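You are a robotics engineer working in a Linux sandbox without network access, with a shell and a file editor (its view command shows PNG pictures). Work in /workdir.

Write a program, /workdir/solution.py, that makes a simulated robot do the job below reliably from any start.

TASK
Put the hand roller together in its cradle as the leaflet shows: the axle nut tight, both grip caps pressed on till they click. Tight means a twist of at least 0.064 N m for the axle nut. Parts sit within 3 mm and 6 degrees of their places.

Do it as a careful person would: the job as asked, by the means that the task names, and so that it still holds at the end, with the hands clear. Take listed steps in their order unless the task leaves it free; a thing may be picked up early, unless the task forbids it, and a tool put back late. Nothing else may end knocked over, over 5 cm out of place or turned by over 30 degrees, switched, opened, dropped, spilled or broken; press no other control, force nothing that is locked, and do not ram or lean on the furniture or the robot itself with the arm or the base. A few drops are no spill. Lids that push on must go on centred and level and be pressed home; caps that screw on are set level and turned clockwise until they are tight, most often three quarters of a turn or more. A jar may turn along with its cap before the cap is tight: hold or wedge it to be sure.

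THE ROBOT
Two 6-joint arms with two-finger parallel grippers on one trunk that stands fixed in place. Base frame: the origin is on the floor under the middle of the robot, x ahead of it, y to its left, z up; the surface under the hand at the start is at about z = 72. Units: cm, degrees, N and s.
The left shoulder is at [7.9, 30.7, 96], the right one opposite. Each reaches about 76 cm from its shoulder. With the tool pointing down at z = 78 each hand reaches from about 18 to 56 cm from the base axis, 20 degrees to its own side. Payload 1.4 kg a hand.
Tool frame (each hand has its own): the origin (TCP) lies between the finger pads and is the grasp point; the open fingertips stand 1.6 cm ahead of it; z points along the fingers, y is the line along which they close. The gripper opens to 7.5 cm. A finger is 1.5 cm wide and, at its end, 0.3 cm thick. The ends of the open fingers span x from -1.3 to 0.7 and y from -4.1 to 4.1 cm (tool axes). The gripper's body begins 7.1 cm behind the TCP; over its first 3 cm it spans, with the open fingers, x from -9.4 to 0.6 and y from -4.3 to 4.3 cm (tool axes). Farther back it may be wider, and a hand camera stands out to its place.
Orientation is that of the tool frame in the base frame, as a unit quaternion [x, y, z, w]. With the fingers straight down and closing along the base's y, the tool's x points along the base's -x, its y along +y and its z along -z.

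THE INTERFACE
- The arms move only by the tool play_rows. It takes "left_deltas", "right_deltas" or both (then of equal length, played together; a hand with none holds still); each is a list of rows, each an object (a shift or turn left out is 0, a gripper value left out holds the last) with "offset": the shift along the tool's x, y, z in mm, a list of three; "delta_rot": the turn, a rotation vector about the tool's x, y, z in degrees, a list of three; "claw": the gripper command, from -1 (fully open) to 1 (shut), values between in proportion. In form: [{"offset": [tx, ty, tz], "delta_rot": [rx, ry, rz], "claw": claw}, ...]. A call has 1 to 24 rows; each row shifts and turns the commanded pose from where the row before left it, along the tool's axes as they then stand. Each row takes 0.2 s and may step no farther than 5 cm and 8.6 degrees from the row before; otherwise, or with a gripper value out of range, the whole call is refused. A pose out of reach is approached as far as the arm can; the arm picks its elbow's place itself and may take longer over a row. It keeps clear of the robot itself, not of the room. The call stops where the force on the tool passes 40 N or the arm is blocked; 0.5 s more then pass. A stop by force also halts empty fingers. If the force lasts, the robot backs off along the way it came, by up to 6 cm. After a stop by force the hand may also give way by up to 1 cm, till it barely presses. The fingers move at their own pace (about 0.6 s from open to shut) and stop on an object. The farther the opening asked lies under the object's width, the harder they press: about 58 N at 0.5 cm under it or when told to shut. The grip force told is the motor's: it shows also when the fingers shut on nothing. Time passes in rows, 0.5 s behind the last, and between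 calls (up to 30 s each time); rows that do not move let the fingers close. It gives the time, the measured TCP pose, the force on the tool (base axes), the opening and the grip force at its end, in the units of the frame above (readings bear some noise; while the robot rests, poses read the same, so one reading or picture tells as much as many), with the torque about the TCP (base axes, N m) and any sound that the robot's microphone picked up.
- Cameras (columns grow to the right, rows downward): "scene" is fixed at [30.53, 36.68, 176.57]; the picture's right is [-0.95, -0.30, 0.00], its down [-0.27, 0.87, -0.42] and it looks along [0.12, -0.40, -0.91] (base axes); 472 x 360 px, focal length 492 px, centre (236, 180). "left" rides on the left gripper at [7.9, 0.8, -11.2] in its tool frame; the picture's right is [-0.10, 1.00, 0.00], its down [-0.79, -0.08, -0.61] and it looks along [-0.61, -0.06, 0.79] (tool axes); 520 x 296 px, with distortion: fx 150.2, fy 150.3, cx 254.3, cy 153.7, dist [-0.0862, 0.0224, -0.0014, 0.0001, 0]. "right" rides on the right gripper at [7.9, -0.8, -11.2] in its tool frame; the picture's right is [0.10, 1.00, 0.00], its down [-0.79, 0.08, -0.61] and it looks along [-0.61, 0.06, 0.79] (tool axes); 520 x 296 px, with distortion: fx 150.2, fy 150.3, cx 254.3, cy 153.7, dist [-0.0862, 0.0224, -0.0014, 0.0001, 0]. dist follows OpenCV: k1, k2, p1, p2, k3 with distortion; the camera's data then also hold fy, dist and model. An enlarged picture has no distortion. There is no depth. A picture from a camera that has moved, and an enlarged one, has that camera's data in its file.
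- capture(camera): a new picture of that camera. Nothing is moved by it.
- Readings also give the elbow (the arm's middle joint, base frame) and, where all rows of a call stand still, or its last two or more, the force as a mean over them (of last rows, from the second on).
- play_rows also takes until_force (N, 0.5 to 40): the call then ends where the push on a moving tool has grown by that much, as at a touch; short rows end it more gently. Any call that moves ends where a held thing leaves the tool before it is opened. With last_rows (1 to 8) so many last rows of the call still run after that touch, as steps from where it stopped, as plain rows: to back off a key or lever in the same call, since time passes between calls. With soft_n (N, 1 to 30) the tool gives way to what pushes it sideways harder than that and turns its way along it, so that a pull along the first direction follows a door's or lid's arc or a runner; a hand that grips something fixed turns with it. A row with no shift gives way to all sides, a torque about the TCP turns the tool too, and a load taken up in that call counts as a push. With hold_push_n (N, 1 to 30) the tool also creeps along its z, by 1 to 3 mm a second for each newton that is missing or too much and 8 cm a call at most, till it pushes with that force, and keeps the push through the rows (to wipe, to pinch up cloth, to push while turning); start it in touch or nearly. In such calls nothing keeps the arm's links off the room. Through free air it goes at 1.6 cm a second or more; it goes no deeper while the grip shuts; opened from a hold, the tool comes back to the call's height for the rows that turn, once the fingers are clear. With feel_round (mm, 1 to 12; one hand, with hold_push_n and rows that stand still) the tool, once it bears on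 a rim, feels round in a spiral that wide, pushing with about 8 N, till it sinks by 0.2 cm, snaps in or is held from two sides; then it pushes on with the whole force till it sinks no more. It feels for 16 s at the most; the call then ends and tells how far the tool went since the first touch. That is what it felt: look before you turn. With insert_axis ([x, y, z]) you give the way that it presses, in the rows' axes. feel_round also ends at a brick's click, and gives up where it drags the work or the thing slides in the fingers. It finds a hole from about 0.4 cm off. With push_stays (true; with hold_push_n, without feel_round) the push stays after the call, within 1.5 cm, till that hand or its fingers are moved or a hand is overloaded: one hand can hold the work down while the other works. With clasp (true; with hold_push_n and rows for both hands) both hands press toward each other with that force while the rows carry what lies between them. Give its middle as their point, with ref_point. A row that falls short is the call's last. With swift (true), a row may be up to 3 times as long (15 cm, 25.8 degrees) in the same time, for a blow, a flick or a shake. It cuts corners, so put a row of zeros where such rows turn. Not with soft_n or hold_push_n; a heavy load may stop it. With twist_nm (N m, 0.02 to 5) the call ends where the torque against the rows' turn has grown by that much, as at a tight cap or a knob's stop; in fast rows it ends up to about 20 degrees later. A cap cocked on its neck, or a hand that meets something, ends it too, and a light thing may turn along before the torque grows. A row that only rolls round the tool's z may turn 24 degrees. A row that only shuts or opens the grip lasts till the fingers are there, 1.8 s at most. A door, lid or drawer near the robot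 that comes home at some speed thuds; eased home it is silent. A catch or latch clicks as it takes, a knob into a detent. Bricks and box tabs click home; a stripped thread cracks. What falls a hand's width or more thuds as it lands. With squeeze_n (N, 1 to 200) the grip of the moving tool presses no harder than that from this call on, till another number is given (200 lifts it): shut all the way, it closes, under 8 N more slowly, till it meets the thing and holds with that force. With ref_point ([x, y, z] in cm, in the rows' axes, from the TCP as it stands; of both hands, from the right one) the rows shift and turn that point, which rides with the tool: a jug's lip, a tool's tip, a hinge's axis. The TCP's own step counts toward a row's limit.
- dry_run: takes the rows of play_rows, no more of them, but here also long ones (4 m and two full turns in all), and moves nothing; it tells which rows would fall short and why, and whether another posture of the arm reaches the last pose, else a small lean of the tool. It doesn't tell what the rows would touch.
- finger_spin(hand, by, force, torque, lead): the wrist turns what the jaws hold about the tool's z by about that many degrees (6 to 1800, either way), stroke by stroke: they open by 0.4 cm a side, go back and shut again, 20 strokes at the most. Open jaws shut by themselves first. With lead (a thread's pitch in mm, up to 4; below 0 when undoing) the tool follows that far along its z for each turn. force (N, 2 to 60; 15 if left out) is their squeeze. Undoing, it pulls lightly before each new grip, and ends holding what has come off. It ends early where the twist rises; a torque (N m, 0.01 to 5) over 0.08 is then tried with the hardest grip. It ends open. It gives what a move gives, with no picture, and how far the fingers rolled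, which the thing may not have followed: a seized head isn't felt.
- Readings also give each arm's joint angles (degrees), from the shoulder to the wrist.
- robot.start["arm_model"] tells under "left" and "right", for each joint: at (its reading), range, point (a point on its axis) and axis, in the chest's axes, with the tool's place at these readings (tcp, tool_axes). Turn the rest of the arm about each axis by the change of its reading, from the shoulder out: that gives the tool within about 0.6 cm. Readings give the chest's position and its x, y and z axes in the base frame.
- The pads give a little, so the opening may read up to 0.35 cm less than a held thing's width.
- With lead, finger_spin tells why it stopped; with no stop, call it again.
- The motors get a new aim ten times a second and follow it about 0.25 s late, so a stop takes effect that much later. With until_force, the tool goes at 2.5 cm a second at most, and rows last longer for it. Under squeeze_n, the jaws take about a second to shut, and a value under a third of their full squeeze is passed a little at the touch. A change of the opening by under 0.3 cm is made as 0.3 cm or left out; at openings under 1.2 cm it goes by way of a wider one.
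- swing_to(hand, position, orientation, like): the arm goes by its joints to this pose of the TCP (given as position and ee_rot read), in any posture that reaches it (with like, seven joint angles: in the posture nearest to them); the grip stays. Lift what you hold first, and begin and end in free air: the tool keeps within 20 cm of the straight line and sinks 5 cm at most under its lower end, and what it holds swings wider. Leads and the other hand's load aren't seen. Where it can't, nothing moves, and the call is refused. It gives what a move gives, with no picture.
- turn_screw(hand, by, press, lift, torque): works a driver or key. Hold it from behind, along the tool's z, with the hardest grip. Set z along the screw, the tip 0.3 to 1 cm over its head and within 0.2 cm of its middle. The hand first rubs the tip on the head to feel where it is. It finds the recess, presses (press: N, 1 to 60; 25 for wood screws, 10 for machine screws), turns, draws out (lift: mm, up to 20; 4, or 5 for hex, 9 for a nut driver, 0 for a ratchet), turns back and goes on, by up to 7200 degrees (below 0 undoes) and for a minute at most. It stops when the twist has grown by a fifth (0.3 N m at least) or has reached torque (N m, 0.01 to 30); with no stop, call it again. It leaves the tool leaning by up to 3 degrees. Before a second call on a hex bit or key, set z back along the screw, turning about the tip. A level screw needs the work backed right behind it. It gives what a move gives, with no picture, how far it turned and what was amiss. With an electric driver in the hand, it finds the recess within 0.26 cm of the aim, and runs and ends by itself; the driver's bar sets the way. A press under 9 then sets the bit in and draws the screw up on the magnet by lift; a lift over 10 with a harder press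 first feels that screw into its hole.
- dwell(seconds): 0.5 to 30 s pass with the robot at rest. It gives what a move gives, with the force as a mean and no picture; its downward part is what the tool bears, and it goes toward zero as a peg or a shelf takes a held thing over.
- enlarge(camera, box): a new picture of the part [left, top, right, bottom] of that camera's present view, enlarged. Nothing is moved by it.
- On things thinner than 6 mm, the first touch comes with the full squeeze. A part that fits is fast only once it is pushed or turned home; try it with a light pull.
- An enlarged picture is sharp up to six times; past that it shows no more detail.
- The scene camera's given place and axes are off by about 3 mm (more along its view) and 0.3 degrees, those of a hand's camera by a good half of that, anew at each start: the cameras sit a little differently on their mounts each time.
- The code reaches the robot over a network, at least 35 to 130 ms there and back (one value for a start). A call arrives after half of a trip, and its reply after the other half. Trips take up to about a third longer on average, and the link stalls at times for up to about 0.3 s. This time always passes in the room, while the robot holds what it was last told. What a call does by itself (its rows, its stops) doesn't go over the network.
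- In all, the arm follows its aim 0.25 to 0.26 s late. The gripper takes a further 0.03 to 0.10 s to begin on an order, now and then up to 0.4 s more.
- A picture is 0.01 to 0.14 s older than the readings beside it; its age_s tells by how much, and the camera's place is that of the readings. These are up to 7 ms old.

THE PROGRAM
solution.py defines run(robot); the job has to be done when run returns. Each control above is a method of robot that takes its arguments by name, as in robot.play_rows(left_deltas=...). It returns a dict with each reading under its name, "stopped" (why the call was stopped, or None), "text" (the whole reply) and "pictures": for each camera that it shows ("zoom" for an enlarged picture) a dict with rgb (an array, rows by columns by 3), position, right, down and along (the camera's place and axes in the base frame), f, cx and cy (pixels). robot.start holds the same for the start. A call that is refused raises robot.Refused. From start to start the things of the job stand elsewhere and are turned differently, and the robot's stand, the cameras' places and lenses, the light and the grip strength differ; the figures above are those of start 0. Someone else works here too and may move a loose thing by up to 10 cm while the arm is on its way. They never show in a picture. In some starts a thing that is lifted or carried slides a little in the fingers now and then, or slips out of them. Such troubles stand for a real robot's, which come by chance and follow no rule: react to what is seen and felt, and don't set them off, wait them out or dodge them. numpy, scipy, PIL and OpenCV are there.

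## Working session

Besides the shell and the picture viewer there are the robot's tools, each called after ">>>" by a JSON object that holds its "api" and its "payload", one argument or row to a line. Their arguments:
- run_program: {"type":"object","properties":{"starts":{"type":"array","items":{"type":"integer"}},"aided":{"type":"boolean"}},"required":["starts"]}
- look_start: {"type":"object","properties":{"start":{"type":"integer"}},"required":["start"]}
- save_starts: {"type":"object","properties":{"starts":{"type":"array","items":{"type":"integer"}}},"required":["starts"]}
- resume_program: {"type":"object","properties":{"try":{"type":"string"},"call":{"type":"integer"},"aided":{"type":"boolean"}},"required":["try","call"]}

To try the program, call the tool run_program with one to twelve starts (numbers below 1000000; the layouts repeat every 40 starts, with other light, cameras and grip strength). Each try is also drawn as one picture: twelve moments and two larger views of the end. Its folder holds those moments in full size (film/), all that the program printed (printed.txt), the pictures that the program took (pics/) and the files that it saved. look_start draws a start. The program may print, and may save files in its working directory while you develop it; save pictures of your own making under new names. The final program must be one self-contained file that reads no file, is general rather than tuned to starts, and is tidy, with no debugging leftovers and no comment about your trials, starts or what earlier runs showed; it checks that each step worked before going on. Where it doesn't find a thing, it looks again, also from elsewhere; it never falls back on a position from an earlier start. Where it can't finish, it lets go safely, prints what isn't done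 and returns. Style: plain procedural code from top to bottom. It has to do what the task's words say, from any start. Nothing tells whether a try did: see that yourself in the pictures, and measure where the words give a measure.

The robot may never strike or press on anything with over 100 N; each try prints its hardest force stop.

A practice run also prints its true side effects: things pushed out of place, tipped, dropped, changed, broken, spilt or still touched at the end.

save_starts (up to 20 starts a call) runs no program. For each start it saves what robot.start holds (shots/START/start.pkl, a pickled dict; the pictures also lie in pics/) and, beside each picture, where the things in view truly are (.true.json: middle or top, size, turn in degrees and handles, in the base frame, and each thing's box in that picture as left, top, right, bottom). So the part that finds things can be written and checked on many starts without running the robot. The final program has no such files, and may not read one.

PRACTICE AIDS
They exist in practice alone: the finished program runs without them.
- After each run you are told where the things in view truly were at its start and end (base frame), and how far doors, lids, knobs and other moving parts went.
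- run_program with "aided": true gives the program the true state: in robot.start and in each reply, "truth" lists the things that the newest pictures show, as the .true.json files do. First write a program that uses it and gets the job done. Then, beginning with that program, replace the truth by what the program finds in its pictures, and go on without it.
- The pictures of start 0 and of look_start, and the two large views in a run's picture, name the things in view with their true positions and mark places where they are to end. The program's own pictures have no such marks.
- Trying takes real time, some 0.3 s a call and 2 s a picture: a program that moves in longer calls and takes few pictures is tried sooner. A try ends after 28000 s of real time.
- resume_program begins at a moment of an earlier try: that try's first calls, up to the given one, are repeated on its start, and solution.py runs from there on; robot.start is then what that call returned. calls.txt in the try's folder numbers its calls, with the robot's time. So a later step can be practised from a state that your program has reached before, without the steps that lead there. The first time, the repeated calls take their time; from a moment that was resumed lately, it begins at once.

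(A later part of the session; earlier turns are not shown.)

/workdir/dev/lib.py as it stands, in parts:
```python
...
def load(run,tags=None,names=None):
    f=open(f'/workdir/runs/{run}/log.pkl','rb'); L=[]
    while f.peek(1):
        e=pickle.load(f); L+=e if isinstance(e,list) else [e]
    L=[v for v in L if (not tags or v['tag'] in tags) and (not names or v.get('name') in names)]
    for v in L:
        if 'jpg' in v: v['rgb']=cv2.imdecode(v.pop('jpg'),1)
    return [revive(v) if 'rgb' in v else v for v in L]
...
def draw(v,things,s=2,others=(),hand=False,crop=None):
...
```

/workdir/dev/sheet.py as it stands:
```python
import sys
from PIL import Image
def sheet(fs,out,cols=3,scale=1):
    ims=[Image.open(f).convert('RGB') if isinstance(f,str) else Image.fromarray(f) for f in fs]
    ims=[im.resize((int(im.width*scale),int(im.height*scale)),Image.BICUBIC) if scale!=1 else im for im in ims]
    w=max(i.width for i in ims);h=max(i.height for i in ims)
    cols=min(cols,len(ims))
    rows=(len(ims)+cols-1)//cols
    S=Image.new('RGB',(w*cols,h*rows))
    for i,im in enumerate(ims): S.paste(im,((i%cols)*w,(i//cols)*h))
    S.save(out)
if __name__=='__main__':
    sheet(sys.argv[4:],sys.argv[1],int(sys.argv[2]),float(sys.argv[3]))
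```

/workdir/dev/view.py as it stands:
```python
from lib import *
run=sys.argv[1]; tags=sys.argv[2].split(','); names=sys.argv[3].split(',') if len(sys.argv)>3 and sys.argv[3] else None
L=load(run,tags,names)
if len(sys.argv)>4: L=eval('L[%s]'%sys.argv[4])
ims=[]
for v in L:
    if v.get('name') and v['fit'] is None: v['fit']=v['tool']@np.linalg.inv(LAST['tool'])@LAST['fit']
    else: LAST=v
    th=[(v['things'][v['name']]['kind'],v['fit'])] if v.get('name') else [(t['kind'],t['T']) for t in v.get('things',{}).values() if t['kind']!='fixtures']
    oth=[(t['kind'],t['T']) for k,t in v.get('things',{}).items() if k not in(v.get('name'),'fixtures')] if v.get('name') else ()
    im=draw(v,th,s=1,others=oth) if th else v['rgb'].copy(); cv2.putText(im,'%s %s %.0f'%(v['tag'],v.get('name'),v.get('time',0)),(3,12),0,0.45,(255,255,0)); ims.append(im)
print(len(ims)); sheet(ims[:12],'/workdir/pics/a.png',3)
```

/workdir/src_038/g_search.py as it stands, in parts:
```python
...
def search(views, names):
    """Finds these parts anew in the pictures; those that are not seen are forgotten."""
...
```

```bash
cd /workdir; for s in 9 2; do grep -E "nut (turn)|NUT" runs/039_start$s/printed.txt | tail -14 | cut -c1-190; done; cat dev/lib.py | head -90
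```

```text
 1163    nut turn 85 None 1.99 [-0.13, -0.16, -0.03] [-17.9   4.6  -0.4] [-0.16 -0.27 -0.36]
 1180    nut turn 85 None 1.99 [-0.03, -0.11, 0.08] [-7.5  1.8 -2.1] [-0.02 -0.16 -0.36]
 1200    nut turn 85 None 1.96 [0.05, 0.22, 0.03] [17.6 -4.2  0.8] [ 0.01 -0.19 -0.22]
 1212    nut turn 15 stopped in row 5 (left hand): the torque grew by the amount asked; the commanded pose is now the measured one 1.96 [-0.02, -0.11, -0.01] [-3.9  1.9 -0.3] [-0.13  0.03 -0
 1235    nut turn 85 None 1.96 [-0.09, -0.13, 0.09] [-12.5   2.5   0.1] [ 0.17 -0.12 -0.08]
 1255    nut turn 85 None 1.96 [-0.17, -0.21, -0.07] [-17.    4.3  -0.1] [-0.14 -0.08 -0.37]
 1270    nut turn 85 None 1.96 [0.07, -0.14, 0.12] [-17.2   3.4  -0.2] [-0.01  0.04 -0.32]
 1288    nut turn 85 None 1.96 [0.12, -0.09, 0.06] [-9.7  2.6 -0.3] [-0.03 -0.07 -0.17]
 1304    nut turn 85 None 1.96 [-0.06, -0.14, 0.08] [-10.2   0.7  -1.3] [ 0.01 -0.09 -0.34]
 1328    nut turn 85 None 1.93 [0.01, -0.2, 0.15] [ 1.  -1.4 -3.1] [-0.02  0.25 -0.04]
 1346    nut turn 85 None 1.96 [-0.05, -0.16, 0.14] [-20.3   4.3  -0.6] [ 0.02 -0.   -0.42]
 1362    nut turn 35 stopped in row 10 (left hand): the torque grew by the amount asked; the commanded pose is now the measured one 1.96 [-0.11, -0.15, -0.12] [-1.4  1.4 -1.5] [ 0.07 -0.01 -
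 1376    nut turn 40 None 1.96 [-0.16, -0.09, 0.14] [-1.5  1.   0.4] [-0.02 -0.12 -0.14]
 1387    nut turn 10 stopped in row 4 (left hand): the torque grew by the amount asked; the commanded pose is now the measured one 1.96 [-0.03, -0.14, -0.12] [-10.2   6.8  -0.5] [-0.04 -0.01
 1032    nut turn 140 None 2.00 [0.07, 0.09, 0.05] [ 4.7 -2.2  1.6] [ 0.07 -0.2   0.15]
 1057    nut turn 140 None 2.00 [0.06, 0.06, 0.05] [ 4.  -3.2  0.9] [ 0.13 -0.05  0.08]
 1085    nut turn 140 None 2.00 [0.01, -0.13, 0.13] [-0.5  0.3 -1.7] [ 0.06 -0.15 -0.13]
 1112    nut turn 140 None 2.00 [0.06, 0.08, 0.04] [ 2.  -1.7  0.8] [ 0.12 -0.02 -0.09]
 1139    nut turn 140 None 1.97 [0.12, 0.19, 0.04] [ 9.9 -6.3  2.7] [ 0.06 -0.04  0.12]
 1163    nut turn 140 None 2.00 [-0.07, -0.03, 0.05] [ 2.1 -3.   0.7] [ 0.2  -0.07 -0.12]
 1190    nut turn 140 None 1.97 [-0.1, 0.0, 0.05] [ 3.8 -1.8  1.4] [ 0.09 -0.17 -0.03]
 1215    nut turn 140 None 2.00 [-0.16, -0.02, 0.02] [ 1.8 -2.   1.9] [ 0.13 -0.15  0.04]
 1238    nut turn 140 None 2.00 [-0.05, 0.07, 0.04] [0.9 0.1 1.3] [ 0.08 -0.12  0.08]
 1263    nut turn 140 None 1.97 [0.12, 0.19, 0.07] [ 9.7 -6.9  1.4] [ 0.07 -0.19  0.13]
 1287    nut turn 140 None 1.97 [-0.01, 0.07, 0.05] [ 3.5 -2.6  2.2] [ 0.06 -0.11  0.11]
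 1311    nut turn 140 None 1.97 [0.22, 0.22, 0.12] [ 9.4 -7.6  1.9] [ 0.14 -0.11  0.23]
 1336    nut turn 125 stopped in row 4 (left hand): the torque grew by the amount asked; the commanded pose is now the measured one 2.00 [0.04, -0.03, -0.02] [-2.2  3.5  0.5] [ 0.   -0.07  0
 1354    nut turn 5 stopped in row 4 (left hand): the torque grew by the amount asked; the commanded pose is now the measured one 2.08 [0.04, -0.02, -0.07] [ 2.  -1.   0.7] [ 0.07 -0.02  0.1
import glob, os, pickle, sys, time
for _f in sorted(glob.glob('/workdir/src/[a-y]_*.py')):
    exec(compile(open(_f).read(), _f, 'exec'), globals())
cv2.setNumThreads(1)
np.set_printoptions(precision=2,suppress=True,linewidth=170)
from sheet import sheet
LOG=[]
KEEP=('rgb','T','f','centre','hand','tool','width','fixed')
def keep(v,**tags):
    if '/runs/' in os.getcwd():
        e={k:v[k] for k in KEEP if k in v}|tags; e['jpg']=cv2.imencode('.jpg',e.pop('rgb'),[1,97,cv2.IMWRITE_JPEG_SAMPLING_FACTOR,cv2.IMWRITE_JPEG_SAMPLING_FACTOR_444])[1]
        with open('log.pkl','ab') as f: pickle.dump(e,f)
    return v
def save():
    with open('log.pkl','ab') as f: pickle.dump(dict(tag='end',looks=LOOKS,origin=world['origin']),f)
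def revive(v):
    return make_view(dict(rgb=v['rgb'],f=v['f'],cx=v['centre'][0]+.5,cy=v['centre'][1]+.5),v['T'])|v
def load(run,tags=None,names=None):
    f=open(f'/workdir/runs/{run}/log.pkl','rb'); L=[]
    while f.peek(1):
        e=pickle.load(f); L+=e if isinstance(e,list) else [e]
    L=[v for v in L if (not tags or v['tag'] in tags) and (not names or v.get('name') in names)]
    for v in L:
        if 'jpg' in v: v['rgb']=cv2.imdecode(v.pop('jpg'),1)
    return [revive(v) if 'rgb' in v else v for v in L]
def dbg_checkpoint(name): checkpoint(name)
def rectify(v,o,a,b,ra,rb,res):
    """picture on the plane o + s a + t b; s to the right, t upward"""
    s=np.arange(ra[0],ra[1],res);t=np.arange(rb[1],rb[0],-res)
    P=np.array(o,float)+s[None,:,None]*np.array(a,float)+t[:,None,None]*np.array(b,float)
    im=cv2.remap(v['rgb'],project(v,P).astype(np.float32),None,cv2.INTER_CUBIC)
    for k in np.arange(np.ceil(ra[0]*2),ra[1]*2)/2:
        x=int(round((k-ra[0])/res)); cv2.line(im,(x,im.shape[0]-8),(x,im.shape[0]),(255,255,0),1)
        if k%1==0: cv2.putText(im,'%g'%k,(x-5,im.shape[0]-11),0,0.38,(255,255,0))
    for k in np.arange(np.ceil(rb[0]*2),rb[1]*2)/2:
        y=int(round((rb[1]-k)/res)); cv2.line(im,(0,y),(8,y),(255,255,0),1)
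        if k%1==0: cv2.putText(im,'%g'%k,(10,y+4),0,0.38,(255,255,0))
    return im
def dbg(*a): print('%5.0f'%world['reply'].get('time',0),*[('%.2f'%x if isinstance(x,(float,np.floating)) else np.array(x) if isinstance(x,tuple) else x) for x in a],flush=True)
def dbg_keep(v,tag,name=None,T=None):
    keep(v,tag=tag,name=name,fit=T,things={k:dict(t) for k,t in things.items()},time=world['reply'].get('time',0),held=arms[v['hand']]['held'])
def goto(hand,T):
    c=read_of(hand,T); assert room_left(hand,c)>0,(T,joints_for(hand,c))
    r=play(hand,sweep(hand,arms[hand]['read'],c)+[c])
    if r['stopped']: print('STOP',r['stopped'])
TRUTH={}
LIMIT=[2300]
class Abort(Exception): pass
def dbg_reply(reply):
    world["reply"] = {**world.get("reply", {}), **reply}
    if reply.get('time',0)>LIMIT[0]: raise Abort()
    odd=[l for l in (reply.get('text') or '').split('\n') if l.strip() and not l.startswith(('time:','left_','right_','chest'))]
    odd=[l for l in odd if 'picture' not in l and 'zoom' not in l and 'joints allow' not in l and 'of its own' not in l and 'stops so far' not in l]
    if odd: dbg('NOTE',getattr(world.get('robot'),'n',0),' | '.join(odd)[:300])
    for t in reply.get('truth') or []:
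        k=(t['name'],tuple(t['centre']),t['yaw']//5,t.get('tilt',0)//3)
        if k not in TRUTH and t['name'] not in('project board',) and 'leaflet' not in t['name']:
            TRUTH[k]=1; dbg('      T',t['name'],np.array(t['centre'])-world['origin'],t['yaw'],t.get('tilt',0))
LOOKS=[]
def dbg_look(view,fit): world["last_look"]=view; LOOKS.append(np.r_[world['reply'].get('time',0),twist_between(view["T"], fit[0], view["tool"][:3, 3])*[10,10,10,57,57,57]])
def dbg_unfixed(view):
    if not view['fixed']: dbg('UNFIXED'); dbg_keep(view,'unfixed')
def boot(robot):
    wake(robot); find_mat()
def draw(v,things,s=2,others=(),hand=False,crop=None):
    im=cv2.resize(v['rgb'],None,fx=s,fy=s,interpolation=cv2.INTER_CUBIC); im=(255*(im/255.)**0.75).astype(np.uint8)
    P=[]
    for kind,T in things:
        sh=SHAPES[kind] if isinstance(kind,str) else kind
        pts,_=shown_edges(v,sh,T,others); P.append(carry(T,pts))
    if hand: P.append(carry(v['tool'],hand_points(v['width'])))
    for u in (project(v,np.concatenate(P))+0.5)*s-0.5:
        if abs(u).max()<5000: cv2.circle(im,tuple(int(round(x)) for x in u),0 if s<2 else 1,(255,0,255),-1)
    if crop:
        c=((project(v,np.concatenate(P)).mean(0) if len(np.concatenate(P)) else np.array([260,148]))*s).astype(int); w,h=crop
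        x=np.clip(c[0]-w//2,0,im.shape[1]-w);y=np.clip(c[1]-h//2,0,im.shape[0]-h); im=im[y:y+h,x:x+w]
    return im
def show(T): return '%s tilt %.1f yaw %.1f'%(T[:3,3],angle_between(T[:3,2],UP),heading(T[:3,0]))
class Counted:
    def __init__(s,robot,n=0): s._r=robot; s.n=n
    def __getattr__(s,k):
        f=getattr(s._r,k)
        if k in('start','Refused'): return f
        def g(*a,**kw):
            r=f(*a,**kw); s.n+=1; return r
        return g
def checkpoint(tag):
    n=world['robot'].n
    pickle.dump(({k:v for k,v in world.items() if k not in('robot','reply','views','last_look')},arms,things),open('state_%d.pkl'%n,'wb')); dbg('CHECKPOINT',tag,n)
def restore(robot,run,n):
```

```bash
cd /workdir; for s in 2 3 4 5 6 8 9 12; do echo $s $(grep -E "^ *[0-9]+ frame " runs/039_start$s/printed.txt | awk '{print $3}' | tr '\n' ' '); done; echo; for s in 2 3 4 5 6 8 9 12; do echo $s $(grep -E "^ *[0-9]+ closely " runs/039_start$s/printed.txt | sed -E 's/ *[0-9]+ closely ([a-z ]+) (-?[0-9.]+).*/\1:\2/' | tr -d ' ' | tr '\n' ' '); done; cat view.py | head -40
```

```text
2 0.80 0.70 0.69 0.68 0.69 0.69 0.76 0.66 0.62 0.67 0.79 0.79 0.77 0.77
3 0.74 0.72 0.72 0.73 0.71 0.70 0.71 0.77 0.76 0.73 0.75 0.71 0.70 0.54 0.52 0.54 0.56
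4 0.80 0.82 0.80 0.80 0.78 0.77 0.78 0.73 0.69 0.77 0.77 0.77 0.79 0.80
5 0.78 0.84 0.83 0.86 0.84 0.86 0.73 0.76 0.63 0.72 0.71 0.70 0.73 0.70
6 0.78 0.71 0.70 0.70 0.70 0.73 0.81 0.77 0.78 0.78 0.75 0.74 0.76 0.76 0.72 0.71
8 0.75 0.72 0.70 0.69 0.68 0.69 0.70 0.70 0.67 0.63 0.65 0.65 0.64 0.68 0.67
9 0.81 0.81 0.81 0.80 0.69 0.77 0.82 0.81 0.82 0.76 0.49 0.80 0.39 0.77 0.50 0.57 0.38 0.42 0.83 0.82 0.83
12 0.79 0.73 0.74 0.75 0.71 0.70 0.72 0.73 0.08 0.08 0.07 0.05

2 lowerbush:0.46 lowerbush:0.47 lowerbush:0.55 lowerbush:0.50 lowerbush:0.55 lowerbush:0.65 core:0.71 sleeve:0.90 upperbush:0.97 grip:0.94 arm:0.90 nut:0.74 nearcap:0.96 farcap:0.93
3 lowerbush:0.81 core:0.91 sleeve:0.95 sleeve:0.94 upperbush:0.97 grip:0.84 arm:0.83 arm:0.85 arm:0.88 nut:0.77 nearcap:0.97 farcap:0.96
4 lowerbush:0.81 core:0.84 sleeve:0.98 upperbush:0.97 grip:0.84 arm:0.82 nut:0.70 nearcap:0.89 farcap:0.88
5 lowerbush:0.81 core:0.85 sleeve:0.96 upperbush:0.93 grip:0.96 arm:0.96 nut:0.75 nearcap:0.94 farcap:0.72
6 lowerbush:0.81 core:0.92 sleeve:0.98 upperbush:0.96 grip:0.93 arm:0.85 arm:0.84 nut:0.75 nearcap:0.91 farcap:0.67 farcap:0.94
8 lowerbush:0.82 core:0.93 sleeve:0.98 upperbush:0.92 grip:0.86 arm:0.81 arm:0.78 arm:0.89 nut:0.66 nearcap:0.92 farcap:0.92
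9 lowerbush:0.82 core:0.94 sleeve:0.97 upperbush:0.98 grip:0.53 grip:0.96 arm:0.94 arm:0.87 nut:0.75 nut:0.72 nearcap:0.88 farcap:0.92
12 lowerbush:0.83 core:0.88 sleeve:0.94 upperbush:0.58 grip:0.98 arm:0.90 nut:0.77 nut:-0.41 nut:0.69 nut:0.73 nut:0.57cat: view.py: No such file or directory
```

```bash
cd /workdir; sed -n '/^def shown_edges/,$p' src/d_shapes.py; for s in 3 8; do grep -nE "hold |watch|Trying" runs/039_start$s/printed.txt | grep -B3 -A1 "shifted too far" | cut -c1-200; done
```

```text
def shown_edges(view, shape, T, others):
    """Edge points in the shape's frame that the view shows, with their normals in the picture."""
    points, tangents = own_edges(shape, carry(inverse(T), view["T"][:3, 3]))
    seen = unhidden(view, carry(T, points), others) if "width" in view else in_picture(view, carry(T, points))
    points, tangents = points[seen], tangents[seen]
    along = np.einsum("nij,nj->ni", pixel_motion(view, carry(T, points)), tangents @ T[:3, :3].T)
    return points, unit(along[:, ::-1] * [-1, 1])


def edge_profiles(view, pixels, normals, reach):
    """The step in light and the contrast across each point, every half pixel."""
    offsets = np.arange(-np.ceil(reach) - 1.5, np.ceil(reach) + 1.6, 0.5)
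    across = pixels[:, None] + offsets[:, None] * normals[:, None]
    sideways = normals[:, None, ::-1] * [-1, 1]
    light = sum(sample(light_of(view), across + s * sideways) for s in (-1.5, 0, 1.5)) / 3
    return offsets[2:-2], *[np.linalg.norm(c[:, 4:] - c[:, :-4], axis=2) for c in (light, np.log(light ** 0.45 + 0.1))]


def edge_marks(view, shape, T, others, reach):
    points, normals = shown_edges(view, shape, T, others)
    if len(points) < 5:
        return None
    pixels = project(view, carry(T, points))
    offsets, step, contrast = edge_profiles(view, pixels, normals, reach)
    a, b, c, contrast = step[:, :-2], step[:, 1:-1], step[:, 2:], contrast[:, 1:-1]
    liking = np.where((b >= a) & (b > c), np.sqrt(np.minimum(contrast, 0.6)) * np.exp(-(offsets[1:-1] / reach) ** 2), 0)
    n, k = np.arange(len(points)), liking.argmax(1)
    a, b, c = a[n, k], b[n, k], c[n, k]
    shift = offsets[1:-1][k] + 0.25 * (a - c) / np.minimum(a - 2 * b + c, -1e-9)
    weight = np.clip((contrast[n, k] - 0.06) / 0.2, 0, 1) * (liking[n, k] > 0)
    return points, normals, pixels + normals * np.clip(shift, -50, 50)[:, None], weight


def fit_shape(views, shape, T, spread, others=(), reach=0.2, expected=None):
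    """Pose that lays a shape's edges on the pictures, the share of edges found, and the covariance.

    spread is the covariance of a twist about the shape's middle, round the expected pose."""
    expected = T if expected is None else expected
    prior, share, H = np.linalg.inv(spread), 0.0, np.zeros((6, 6))
    for stage in (1.0, 0.55, 0.3, 0.0):
        sets = []
        for view in views:
            pixels_per_cm = view["f"] / max(depth_of(view, carry(T, shape["middle"])), 5)
            window = max(stage * reach * pixels_per_cm, 1.8)
            marks = edge_marks(view, shape, T, others, window)
            sets += [] if marks is None else [(view, window, *marks)]
        if not sets:
            break
        for k in range(3):
            pivot, H, b, hits = carry(T, shape["middle"]), np.zeros((6, 6)), np.zeros(6), []
            for view, window, points, normals, found, weight in sets:
                placed = carry(T, points)
                miss = np.sum((found - project(view, placed)) * normals, 1)
                g = np.einsum("ni,nij->nj", normals, pixel_motion(view, placed))
                A = np.c_[g, np.cross(placed - pivot, g)]
                w = weight / (1 + (miss / max(window / (1.5 + k), 1.0)) ** 2) ** 2 / 0.5 ** 2 * min(1, 30 / len(points))
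                H, b = H + A.T @ (A * w[:, None]), b + A.T @ (w * miss)
                hits.append((weight > 0.15) & (np.abs(miss) < 1.2))
            T = twisted(T, np.linalg.solve(H + prior, b - prior @ twist_between(expected, T, pivot)), pivot)
            share = np.concatenate(hits).mean()
    return T, share, np.linalg.inv(H + prior)


def spread_of(shift, degrees, axes=np.eye(3)):
    """Covariance of a twist with these deviations along and about the given axes."""
    R = np.kron(np.eye(2), axes)
    return R @ np.diag(np.r_[np.ones(3) * shift, np.ones(3) * np.radians(degrees)] ** 2) @ R.T


def calibrate_mount(hand):
    """Finds where the camera truly sits on the hand from the outline of the half-open fingers."""
    view = snap(hand, 3.2, carry(tool(hand), [0, 0, 0.5]))
    y = view.pop("width") / 2 + 0.04
    lines = [[(-2.55, y, -0.24), (-0.6, y, 1.46), (0.45, y, 1.46)], [(0.6, y, 1.46), (0.6, y + 0.17, 1.46)],
             [(0.6, y + 0.17, 1.41), (0.6, y + 0.66, -1.04)]]
    tips = dict(solids=[], posts=(), middle=np.zeros(3),
                edges=along_lines([np.array(line) * [1, side, 1] for line in lines for side in (1, -1)], 0.12))
    T, share, _ = fit_shape([view], tips, view["tool"], spread_of(0.15, 0.001), reach=0.3)
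    if share > 0.6:
        arms[hand]["mount"] = inverse(T) @ view["T"]
    return share > 0.6
508: 1068 hold 1 0.88 [-0.04  0.29 -0.53] [-0.34 -1.25 -0.16] 0.26
509: 1087 watch [array([-0.73, -0.43,  0.53]), array([-0.43, -0.73,  0.54])]
510: 1087 hold 7 0.24 [ 1.43 -0.36  0.68] [ 0.01 -0.1  -1.18] 0.26
511:Trying again: the arm has shifted too far in the fingers
528: 1143 hold 1 0.85 [-0.05  0.07 -0.47] [-0.04 -0.48  0.02] 0.26
292:  772 watch [array([-0.67, -0.19,  0.71]), array([-0.43, -0.73,  0.52])]
293:  772 hold 1 0.87 [ 1.88  0.11 -0.39] [-0.14 -1.54  0.28] 0.24
306:  785 hold 7 0.38 [-0.87  0.    0.53] [ 0.    0.24 -0.02] 0.24
307:Trying again: the arm has shifted too far in the fingers
326:  837 hold 1 0.95 [-0.75 -0.25 -0.07] [ 1.07 -1.51  0.06] 0.24
```

```bash
cd /workdir/dev; cat view.py | head -30; sed -n 290,308p ../runs/039_start8/printed.txt | cut -c1-170; cat > /tmp/v1.py <<'E'
import sys; sys.path.insert(0,'/workdir/dev')
from lib import *
ims=[]
for run,t0,t1 in (('039_start3',1080,1090),('039_start8',770,790)):
    for v in load(run,['hold'],['arm']):
        if t0<=v['time']<=t1:
            oth=[(t['kind'],t['T']) for k,t in v['things'].items() if k not in('arm','fixtures')]
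            ims.append(draw(v,[('arm',v['fit'])],s=1.3,others=oth))
v=[v for v in load('039_start2',['closely'],['lower bush'])]
for w in v[:3]: ims.append(draw(w,[('bush',w['fit'])],s=1.3))
print(len(ims))
while len(ims)%3: ims.append(ims[0]*0)
im=np.vstack([np.hstack([cv2.resize(i,(640,364)) for i in ims[k:k+3]]) for k in range(0,len(ims),3)])
cv2.imwrite('/workdir/pics/a.png',im[...,::-1])
E
python3 /tmp/v1.py
```

```text
from lib import *
run=sys.argv[1]; tags=sys.argv[2].split(','); names=sys.argv[3].split(',') if len(sys.argv)>3 and sys.argv[3] else None
L=load(run,tags,names)
if len(sys.argv)>4: L=eval('L[%s]'%sys.argv[4])
ims=[]
for v in L:
    if v.get('name') and v['fit'] is None: v['fit']=v['tool']@np.linalg.inv(LAST['tool'])@LAST['fit']
    else: LAST=v
    th=[(v['things'][v['name']]['kind'],v['fit'])] if v.get('name') else [(t['kind'],t['T']) for t in v.get('things',{}).values() if t['kind']!='fixtures']
    oth=[(t['kind'],t['T']) for k,t in v.get('things',{}).items() if k not in(v.get('name'),'fixtures')] if v.get('name') else ()
    im=draw(v,th,s=1,others=oth) if th else v['rgb'].copy(); cv2.putText(im,'%s %s %.0f'%(v['tag'],v.get('name'),v.get('time',0)),(3,12),0,0.45,(255,255,0)); ims.append(im)
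print(len(ims)); sheet(ims[:12],'/workdir/pics/a.png',3)
  752 in fingers 0.87 [ 0.42  0.05  0.11  0.02 -0.07  0.02] [-11.27   0.2    1.09]
  753 hold 1 0.82 [-0.9  -0.09 -0.19] [0.87 1.53 0.04] 0.24
  772 watch [array([-0.67, -0.19,  0.71]), array([-0.43, -0.73,  0.52])]
  772 hold 1 0.87 [ 1.88  0.11 -0.39] [-0.14 -1.54  0.28] 0.24
  774    low 2.89 lag 0.00 [-0.67 -1.19  0.36 -0.46  1.42 -0.44] [-7.7  9.1  7.8] 0.24
  774    low 2.22 lag 0.00 [-0.41 -1.99  0.04 -1.45  0.64 -1.45] [-8.5  8.5  7.7] 0.24
  776    low 2.11 lag 0.11 [-0.54 -2.17 -0.01 -1.79  0.5  -1.79] [-5.1  5.3  5.3] 0.24
  776    low 2.20 lag 0.35 [ 0.29 -2.23  0.49 -2.16  0.52 -2.16] [-1.4  0.   0.1] 0.24
  777    low 1.81 lag 0.16 [-0.57 -1.15 -0.25 -1.08 -0.04 -1.08] [ 1.2 -1.4 -1.4] 0.24
  780 lined up [0.05 0.02]
  780    low 1.63 lag 0.00 [ 0.68 -0.29  0.49 -0.35  0.33 -0.35] [-0.2 -1.1  0. ] 0.24
  781    low 1.48 lag 0.05 [ 0.41  0.04  0.04 -0.06 -0.19 -0.05] [ 2.  -0.9 -2.5] 0.24
  782    low 1.43 lag 0.21 [ 0.47  0.14  0.18 -0.01 -0.04 -0.  ] [-3.8  1.7  1.8] 0.24
  783    low 1.45 lag 0.42 [ 0.77 -0.13  0.64 -0.4   0.46 -0.4 ] [-2.1  1.4  2.2] 0.24
  784    low 1.47 lag 0.64 [ 0.76  0.11  0.79 -0.13  0.68 -0.13] [-0.6  0.1  0.6] 0.24
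  785    low 1.44 lag 0.81 [ 0.62 -0.01  0.54 -0.35  0.24 -0.35] [-0.8  0.3  1.4] 0.24
  785 hold 7 0.38 [-0.87  0.    0.53] [ 0.    0.24 -0.02] 0.24
Trying again: the arm has shifted too far in the fingers
  785 CHECKPOINT arm 719
8
```

View /workdir/pics/a.png

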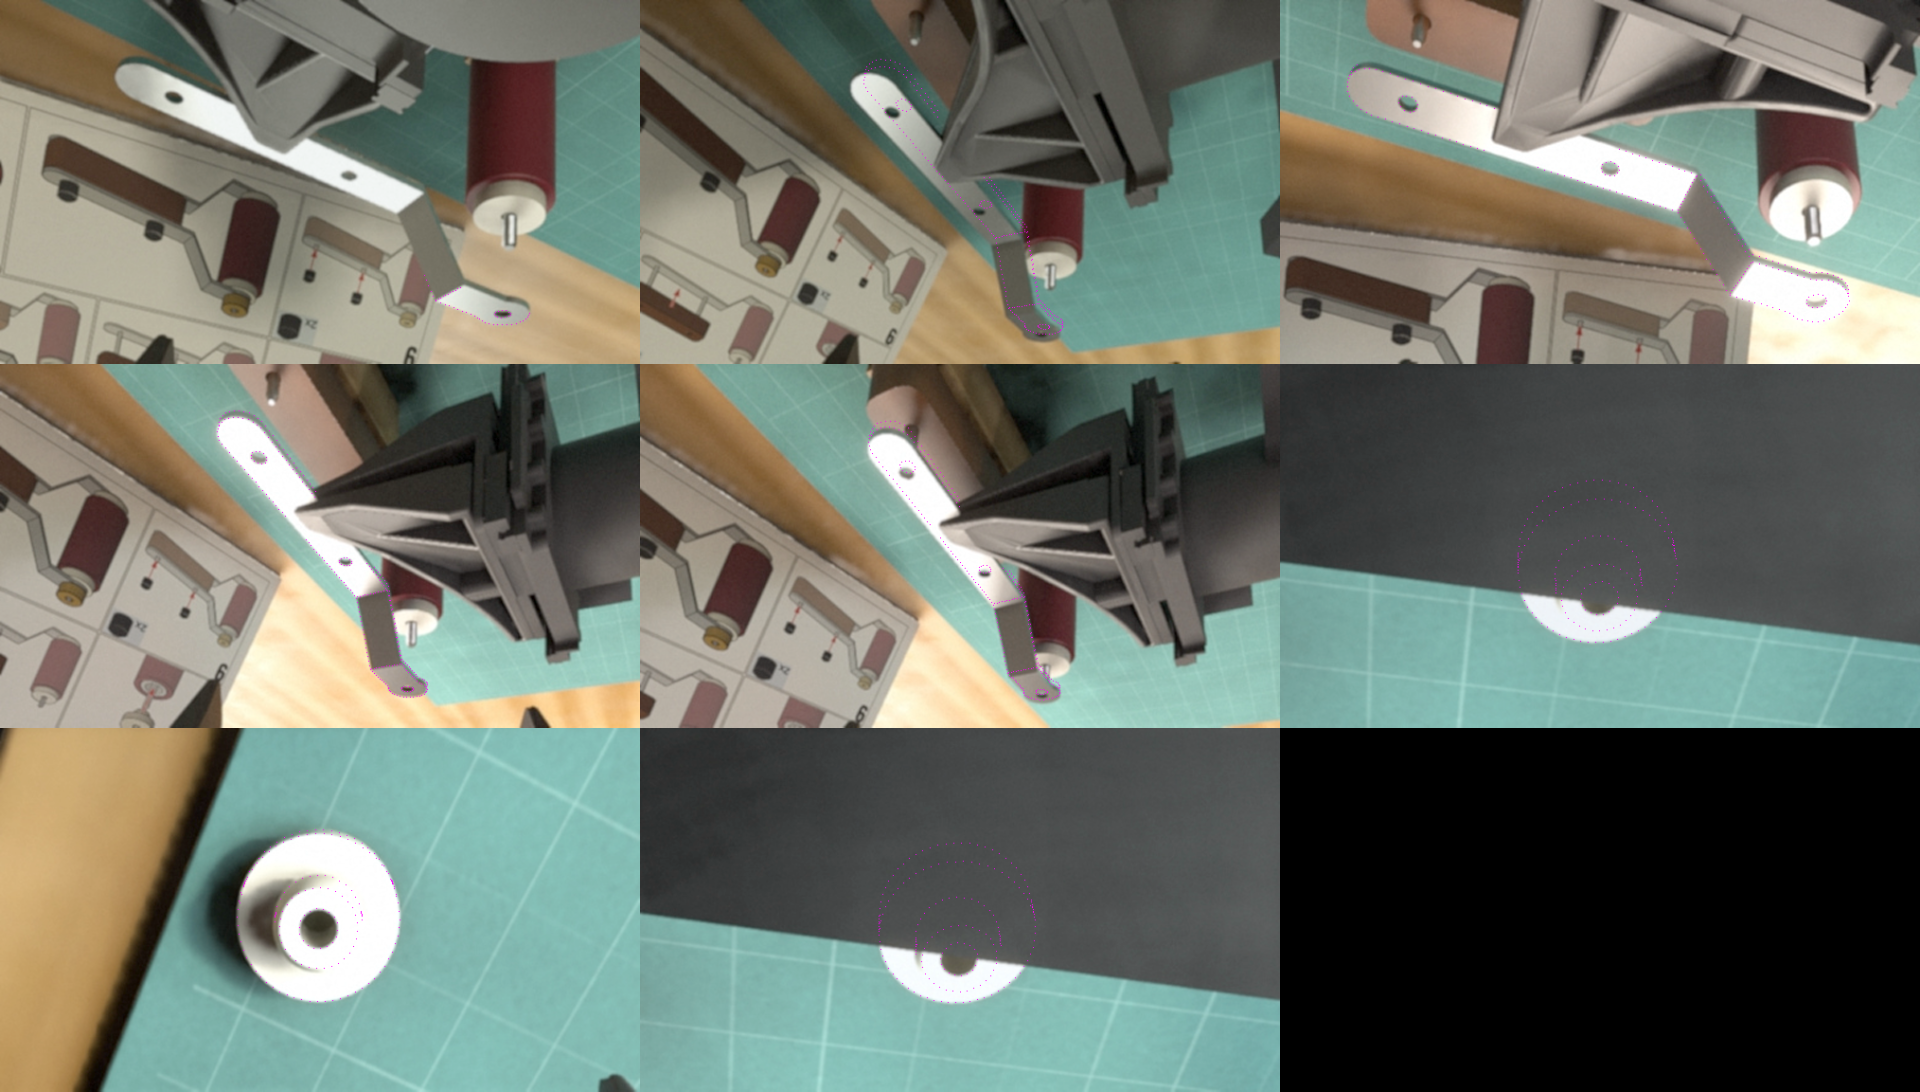

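```bash
cd /workdir/dev; cat > /tmp/v2.py <<'E'
import sys; sys.path.insert(0,'/workdir/dev')
from lib import *
o=[e for e in load('039_start2',['end'])][0]['origin']
for w in load('039_start2',['closely'],['lower bush'])[:3]:
    e=w['T'][:3,3]+o; p=w['fit'][:3,3]+o
    print(e,p, e+(p-e)*(e[2]-86.8)/(e[2]-p[2]))
E
python3 /tmp/v2.py; grep -n "sleeve" ../runs/039_start3/printed.txt | head -12 | cut -c1-170; awk '/PLAN sleeve/{c++} c==1' ../runs/039_start3/printed.txt | sed -n 1,62p | cut -c1-130
```

```text
[12.86 20.75 91.48] [23.71 23.42 72.66] [15.56 21.41 86.8 ]
[22.04 26.79 93.9 ] [23.71 23.42 72.66] [22.6  25.66 86.8 ]
[12.97 20.72 91.38] [23.71 23.42 72.61] [15.59 21.38 86.8 ]
6:   67 search sleeve 0.99 [-2.72 -4.32 -0.01] tilt 0.1 yaw 1.3
105:  271 CHECKPOINT sleeve 255
106:  278 closely sleeve 0.95 [-2.71 -4.34 -0.  ] tilt 0.3 yaw -1.9 -> [-2.72 -4.33  0.  ] tilt 0.0 yaw -1.9
107:  278 PLAN sleeve True left -0.90 [ 0.6  -0.37 -0.71] [ 0.67 -0.25 -0.7 ] [5.59 5.95 8.09]
108:  284 hover sleeve 0.96 [ 0.06 -0.08 -0.14  0.01  0.01 -0.  ]
280:Trying again: the sleeve does not go on
281:  554 CHECKPOINT sleeve 610
291:  583 closely sleeve 0.94 [-7.97 24.88 -0.01] tilt 0.3 yaw -55.1 -> [-7.95 24.89  0.  ] tilt 0.0 yaw -55.1
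292:  583 PLAN sleeve True left -0.90 [ 0.7  -0.06 -0.71] [ 0.67 -0.25 -0.7 ] [5.66 5.92 1.09]
293:  589 hover sleeve 1.00 [-0.06 -0.07 -0.04 -0.    0.02  0.  ]
406:  757 seated sleeve [0.77 0.78 0.43 0.35 0.33 0.37 0.34 0.35 0.32 0.  ] [-0.04  0.01  0.02]
  278 PLAN sleeve True left -0.90 [ 0.6  -0.37 -0.71] [ 0.67 -0.25 -0.7 ] [5.59 5.95 8.09]
  284 hover sleeve 0.96 [ 0.06 -0.08 -0.14  0.01  0.01 -0.  ]
  287 at grasp [-0.09  0.2  -0.61 -0.   -0.02  0.02] [-8.7  5.1  3.1]
  290 shut 3.62 1.10 [-2.8  1.1  0.7]
  290 in fingers 0.79 [-0.09  0.09  0.14 -0.05  0.02  0.  ] [-0.66 -0.   -0.13]
  293 hold 1 0.74 [-0.93  0.03  0.86] [-0.17 -2.55  0.14] 3.62
  297 hold 1 0.76 [-0.04  0.13  0.2 ] [-0.13  0.14  0.12] 3.62
  298    low 11.33 lag 0.00 [-0.45 -2.6 ] [-0.2  0.1  0.1] 3.62
  299    low 10.89 lag 0.16 [ 0.22 -2.19] [10.3 -5.2  2.2] 3.62
  300    low 10.02 lag 0.00 [-1.67 -0.82] [-6.6  2.5 -0.9] 3.62
  300    low 9.69 lag 0.00 [ 0.34 -0.96] [14.5 -6.7  0.7] 3.62
  303 lined up [0.15 0.07]
  304    low 9.42 lag -0.31 [-0.34 -1.14] [ 0.6  0.  -0.3] 3.62
  305    low 9.44 lag -0.09 [ 0.63 -1.19] [ 1.3 -0.7  0.5] 3.62
  306    low 9.11 lag 0.00 [-0.22 -0.46] [ 1.1 -0.8  0.2] 3.62
  306    low 9.17 lag 0.26 [ 0.99 -0.53] [11.6 -4.   0.2] 3.62
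  308    low 8.84 lag 0.13 [ 0.08 -0.46] [ 1.7 -0.9  1. ] 3.64
  308    low 8.87 lag 0.31 [ 0.81 -0.57] [ 6.4 -2.7  1.6] 3.68
  309    low 8.57 lag 0.18 [-0.28 -0.29] [ 1.2  0.3 -0.3] 3.68
  309 hold 1 0.74 [ 0.08  0.08 -0.09] [-0.03 -0.06  0.03] 3.68
  310    low 8.14 lag 0.00 [ 0.57 -0.06] [ 9.2 -2.9 -0.1] 3.68
  311    low 7.61 lag 0.07 [1.2  0.66] [ 0.8 -0.5  0.7] 3.68
  312    low 7.41 lag 0.02 [0.34 0.94] [ 0.3 -0.6  0.8] 3.68
  314 lined up [0.07 0.13]
  315    low 7.15 lag 0.00 [0.51 0.27] [ 6.1 -1.4  0.4] 3.68
  316    low 7.01 lag 0.06 [0.6 0.2] [ 0.  -0.5  0.2] 3.68
  317    low 6.92 lag 0.17 [ 3.28 -0.54] [-11.6   4.    0.2] 3.68
  318    low 6.97 lag 0.41 [ 4.67 -0.5 ] [ 2.7 -0.5  1.8] 3.68
  319    low 6.95 lag 0.59 [ 5.19 -1.15] [ 1.3 -1.   3. ] 3.68
  320    low 6.93 lag 0.77 [ 4.86 -1.15] [ 1.6 -0.5  1.9] 3.68
  320 hold 1 0.77 [ 1.06  0.29 -1.05] [-0.07  4.02  0.08] 3.68
  320 caught at [0.06 0.02] [0. 0.] [ 0.49 -0.11  6.93] [0.13 0.06 6.93]
  328 lined up [0.03 0.06]
  328    low 7.40 lag -0.26 [ 0.59 -0.84] [ 2.2 -1.2  0.4] 3.66
  329    low 7.28 lag 0.00 [ 0.08 -0.24] [ 2.6 -0.6 -1.1] 3.66
  330    low 7.18 lag 0.10 [ 0.17 -0.7 ] [ 1.7  0.1 -1.1] 3.66
  331    low 7.08 lag 0.20 [-0.57 -0.44] [-2.9  1.1 -1.1] 3.66
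  332    low 7.03 lag 0.35 [-0.19 -0.62] [-3.   0.4 -0.2] 3.66
  333    low 7.06 lag 0.59 [ 1.1  -1.38] [-0.6 -0.1  0.6] 3.66
  334    low 6.94 lag 0.30 [ 2.19 -1.27] [-12.    3.   -0.4] 3.68
  334    low 6.96 lag 0.52 [ 3.35 -1.23] [-0.1 -0.5  1.8] 3.68
  335    low 6.89 lag 0.65 [ 3.35 -1.63] [-11.5   4.3   0.7] 3.68
  336    low 6.94 lag 0.90 [ 4.05 -2.37] [ 0.8 -0.7  1.3] 3.66
  336 hold 1 0.73 [ 0.57  0.21 -0.79] [-0.16  1.72  0.18] 3.66
  336 caught at [-0.11 -0.05] [-0.09  0.01] [ 0.41 -0.24  6.94] [ 0.14 -0.12  6.95]
  348 lined up [0.07 0.  ]
  349    low 7.33 lag -0.27 [1.56 0.72] [ 2.6 -0.5 -1.6] 3.66
  350    low 7.20 lag 0.00 [1.2  0.91] [ 1.7 -1.3 -0.5] 3.66
  351    low 7.40 lag 0.40 [2.12 0.11] [10.5 -3.4 -0.1] 3.66
  352    low 7.21 lag 0.30 [0.99 0.35] [ 0.8 -0.4  0.2] 3.66
  352    low 7.07 lag 0.30 [0.67 0.17] [-5.   1.6 -1.7] 3.66
  353    low 6.92 lag 0.30 [0.76 0.7 ] [-11.    3.2   0.3] 3.66
  354    low 6.98 lag 0.56 [ 1.34 -0.16] [ 0.8 -0.2  1.4] 3.66
  355    low 6.91 lag 0.69 [ 1.57 -0.43] [-1.2  0.5  3.5] 3.66
  356    low 6.88 lag 0.86 [ 2.28 -1.07] [-12.    3.7   0.4] 3.68
  356 hold 2 0.70 [ 0.45 -0.04 -0.66] [ 0.02  1.51 -0.03] 3.68
  356 caught at [0.02 0.12] [-0.05  0.05] [ 0.23 -0.11  6.88] [0.01 0.   6.88]
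  377 lined up [0.08 0.03]
  378    low 7.06 lag 0.00 [-0.49  1.08] [ 1.1 -0.8  0.3] 3.66
  379    low 7.08 lag 0.22 [0.14 0.47] [ 0.6 -0.2  1.2] 3.66
  380    low 7.01 lag 0.35 [ 1.3 -0.1] [ 2.6 -0.9  1.6] 3.68
  381    low 6.95 lag 0.49 [ 1.44 -0.66] [-9.7  2.  -0.9] 3.68
```

```bash
cd /workdir; cat > /tmp/sl.py <<'E'
import re,glob
for f in sorted(glob.glob('/workdir/runs/03[5-9]_start*/printed.txt')):
    on=False; out=[]
    for l in open(f):
        if 'CHECKPOINT' in l: on='sleeve' in l
        if not on: continue
        if 'PLAN' in l: out.append('\n   '+' '.join(l.split()[3:])[:75])
        m=re.search(r' shut (\S+) (\S+)',l)
        if m: out.append('w %s f %s'%m.groups())
        m=re.search(r'caught at (\[.*?\]) (\[.*?\]) \[(.*?)\]',l)
        if m: out.append('C%s@%s'%(m[1].replace(' ',',').replace(',,',','),m[3].split()[-1]))
        m=re.search(r'seated sleeve .*\] (\[.*\])',l)
        if m: out.append('seated'+m[1])
    if out: print(f.split('/')[3],' '.join(out))
E
python3 /tmp/sl.py | cut -c1-520; grep -n "sleeve\|core" src/d_shapes.py | head
```

```text
035_start11 
   True left -0.60 [ 0.49 0.1 -0.87] [ 0.48 -0.18 -0.86] [5.61 5.93 8.1 ] w 3.57 f 4.00 C[,0.08,-0.02]@6.88 C[-0.03,-0.12]@6.89 C[-0.03,0.1,]@6.9 C[,0.05,-0.08]@6.9 C[-0.06,0.05]@6.76 C[-0.24,0.11]@7.09 C[-0.06,0.02]@6.88 C[,0.03,-0.,]@6.99 C[0.23,0.06]@7.03 C[,0.19,-0.09]@6.95 seated[ 0.12  0.02 -0.03]
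035_start13 
   True left -0.60 [ 0.49 -0.08 -0.87] [ 0.44 -0.26 -0.86] [5.4 6.09 8.07] w 3.56 f 3.70 C[,0.15,-0.13]@6.92 C[-0.02,-0.03]@6.92 C[-0.05,0.19]@6.94 C[,0.02,-0.02]@6.9 C[-0.01,-0.04]@6.89 seated[-0.09  0.11 -0.02]
035_start14 
   True left -0.30 [-0.2 0.16 -0.97] [-0.04 -0.26 -0.97] [5.6 6.01 1.08] w 3.31 f 5.10 C[,0.03,-0.15]@7.24 C[0.,0.1]@7.16 C[,0.11,-0.01]@6.68 
   True left -0.30 [-0.25 0.05 -0.97] [-0.04 -0.26 -0.97] [5.57 6.03 8.08] w 3.49 f 2.00 C[,0.06,-0.15]@6.59 C[,0.07,-0.05]@6.49 C[-0.07,-0.03]@7.08 C[0.03,0.1,]@7.13 
   True left -0.45 [ 0.36 -0.12 -0.92] [ 0.34 -0.19 -0.92] [5.57 6.03 8.08] w 3.51 f 2.40 C[0.01,0.03]@6.88 C[,0.19,-0.18]@6.9 C[,0.08,-0.09]@6.9 seated[ 0.04 -0.08 -0.02]
035_start17 
   True left -0.30 [ 0.21 -0.15 -0.97] [ 0.26 -0.05 -0.97] [5.55 5.91 8.08] w 3.57 f 3.00 seated[-0.15  0.02  0.68] 
   True left -0.30 [ 0.14 0.22 -0.97] [ 0.13 0.22 -0.97] [5.56 5.87 1.07] w 3.63 f 0.90 C[-0.04,-0.04]@7.28 seated[-0.04 -0.13 -0.01]
035_start3 
   True left -0.90 [ 0.57 -0.42 -0.71] [ 0.67 -0.25 -0.7 ] [5.52 5.99 8.08] w 3.56 f 2.20 C[,0.15,-0.15]@6.92 C[-0.07,0.08]@6.97 seated[-0.02  0.04  0.03]
035_start6 
   True left -0.90 [ 0.7 -0.09 -0.71] [ 0.67 -0.24 -0.7 ] [5.39 5.99 8.09] w 3.64 f 1.90 seated[-0.01  0.16 -0.01]
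035_start8 
   True left -1.05 [ 0.74 -0.28 -0.61] [ 0.69 -0.4 -0.61] [5.52 5.92 8.09] w 3.33 f 5.90 C[-0.02,0.11]@6.91 C[,0.1,-0.09]@7. C[-0.05,-0.16]@7.02 C[,0.12,-0.05]@6.94 seated[ 0.06 -0.    0.01]
035_start9 
   True left -0.90 [ 0.55 -0.44 -0.71] [ 0.67 -0.25 -0.7 ] [5.38 5.93 8.09] w 3.53 f 3.00 C[-0.05,-0.01]@7.01 C[,0.09,-0.05]@6.92 C[,0.16,-0.08]@6.84 C[0.12,0.05]@6.86 C[,0.04,-0.04]@6.8 seated[-0.06 -0.07 -0.02]
036_start3 
   True left -0.90 [ 0.58 -0.4 -0.71] [ 0.67 -0.25 -0.7 ] [5.39 6. 8.09] w 3.54 f 3.10 C[-0.15,0.04]@6.95 C[0.13,0.02]@6.97 C[,0.08,-0.13]@6.83 C[-0.01,0.04]@7.33 C[,0.07,-0.03]@7. seated[-0.17  0.06  0.02]
036_start6 
   True left -0.90 [ 0.71 -0.03 -0.71] [ 0.67 -0.25 -0.7 ] [5.47 5.93 8.09] w 3.56 f 3.60 C[,0.06,-0.11]@7.01 C[-0.16,0.11]@6.78 C[-0.04,0.06]@7.23 C[0.13,0.01]@6.93 C[,0.03,-0.15]@6.82 C[-0.02,-0.05]@6.94 C[-0.02,0.07]@7.12 seated[ 0.04 -0.04 -0.03]
036_start8 
   True left -1.05 [ 0.73 -0.31 -0.61] [ 0.69 -0.4 -0.6 ] [5.48 6.06 8.09] w 3.60 f 1.80 seated[0.07 0.19 0.01]
036_start9 
   True left -0.90 [ 0.57 -0.42 -0.71] [ 0.67 -0.25 -0.7 ] [5.42 5.98 8.09] w 3.60 f 1.50 C[,0.08,-0.02]@6.83 C[-0.01,0.04]@7. seated[-0.13  0.01 -0.  ]
039_start12 
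   True left -0.75 [ 0.49 -0.36 -0.79] [ 0.58 -0.21 -0.79] [5.48 6.09 8.07] w 3.54 f 2.00 seated[-0.01  0.09 -0.03]
039_start2 
   True left -0.01 [-0. -0. -1.] [ 0. -0. -1.] [5.59 5.98 8.12] w 3.62 f 2.00 seated[ 0.08  0.14 -0.01]
039_start3 
   True left -0.90 [ 0.6 -0.37 -0.71] [ 0.67 -0.25 -0.7 ] [5.59 5.95 8.09] w 3.62 f 1.10 C[0.06,0.02]@6.93 C[-0.11,-0.05]@6.94 C[0.02,0.12]@6.88 C[,0.12,-0.06]@6.89 C[-0.02,-0.03]@6.98 C[-0.05,0.12]@6.98 C[-0.21,0.08]@6.91 C[,0.01,-0.2,]@6.92 C[-0.04,-0.,]@6.89 C[,0.16,-0.01]@7.03 C[,0.19,-0.18]@7. C[-0.05,0.09]@7.02 C[,0.06,-0.24]@7.04 C[,0.05,-0.04]@6.99 
   True left -0.90 [ 0.7 -0.06 -0.71] [ 0.67 -0.25 -0.7 ] [5.66 5.92 1.09] w 3.60 f 2.30 C[-0.02,-0.04]@6.9 C[0.02,0.16]@6.97 C[,0.2,-0.,]@6.97 C[-0.07,0.03]@6.93 C[,0.13,-0.02]@6.88 C[0.1,0.03]@7. seated[-0.04  0.01  0.02]
039_start4 
   True left -0.30 [ 0.26 -0.01 -0.97] [ 0.26 -0.05 -0.96] [5.5 5.88 8.05] w 3.56 f 2.50 C[,0.1,-0.04]@7.04 seated[ 0.02 -0.16  0.02]
039_start5 
   True left 0.00 [-0. 0. -1.] [ 0. -0. -1.] [5.45 6.1 8.09] w 3.61 f 1.90 seated[-0.07  0.1  -0.01]
039_start6 
   True left -0.90 [ 0.7 -0.12 -0.71] [ 0.67 -0.25 -0.7 ] [5.45 6.07 8.09] w 3.56 f 3.60 C[,0.15,-0.08]@6.89 C[,0.04,-0.04]@7.01 seated[-0.1   0.13  0.  ]
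039_start8 
   True left -1.05 [ 0.74 -0.29 -0.61] [ 0.69 -0.4 -0.61] [5.59 5.93 8.09] w 3.60 f 1.30 C[,0.1,-0.11]@6.97 C[,0.05,-0.03]@7.02 C[-0.18,0.13]@7.11 C[0.07,0.06]@7.04 seated[0.13 0.07 0.01]
039_start9 
   True left -0.90 [ 0.57 -0.42 -0.71] [ 0.67 -0.24 -0.7 ] [5.43 6.03 8.08] w 3.53 f 1.60 C[,0.15,-0.05]@6.91 seated[-0.05  0.07  0.  ]
90:    core=turned_shape([(1.25, 0, 7)], [(r, z) for r in (1.25, 0.85) for z in (0, 7)]),
91:    sleeve=turned_shape([(1.88, 0, 7)], [(r, z) for r in (1.87, 1.38) for z in (0, 7)], spacing=0.2),
113:    bush=stances("bush", ("x", 0), ("x", 180), ("x", 135)), core=stances("core", ("x", 0), ("x", 90)),
114:    sleeve=stances("sleeve", ("x", 0), ("x", 90)), nut=stances("nut", ("x", 0), ("x", 90)),
```

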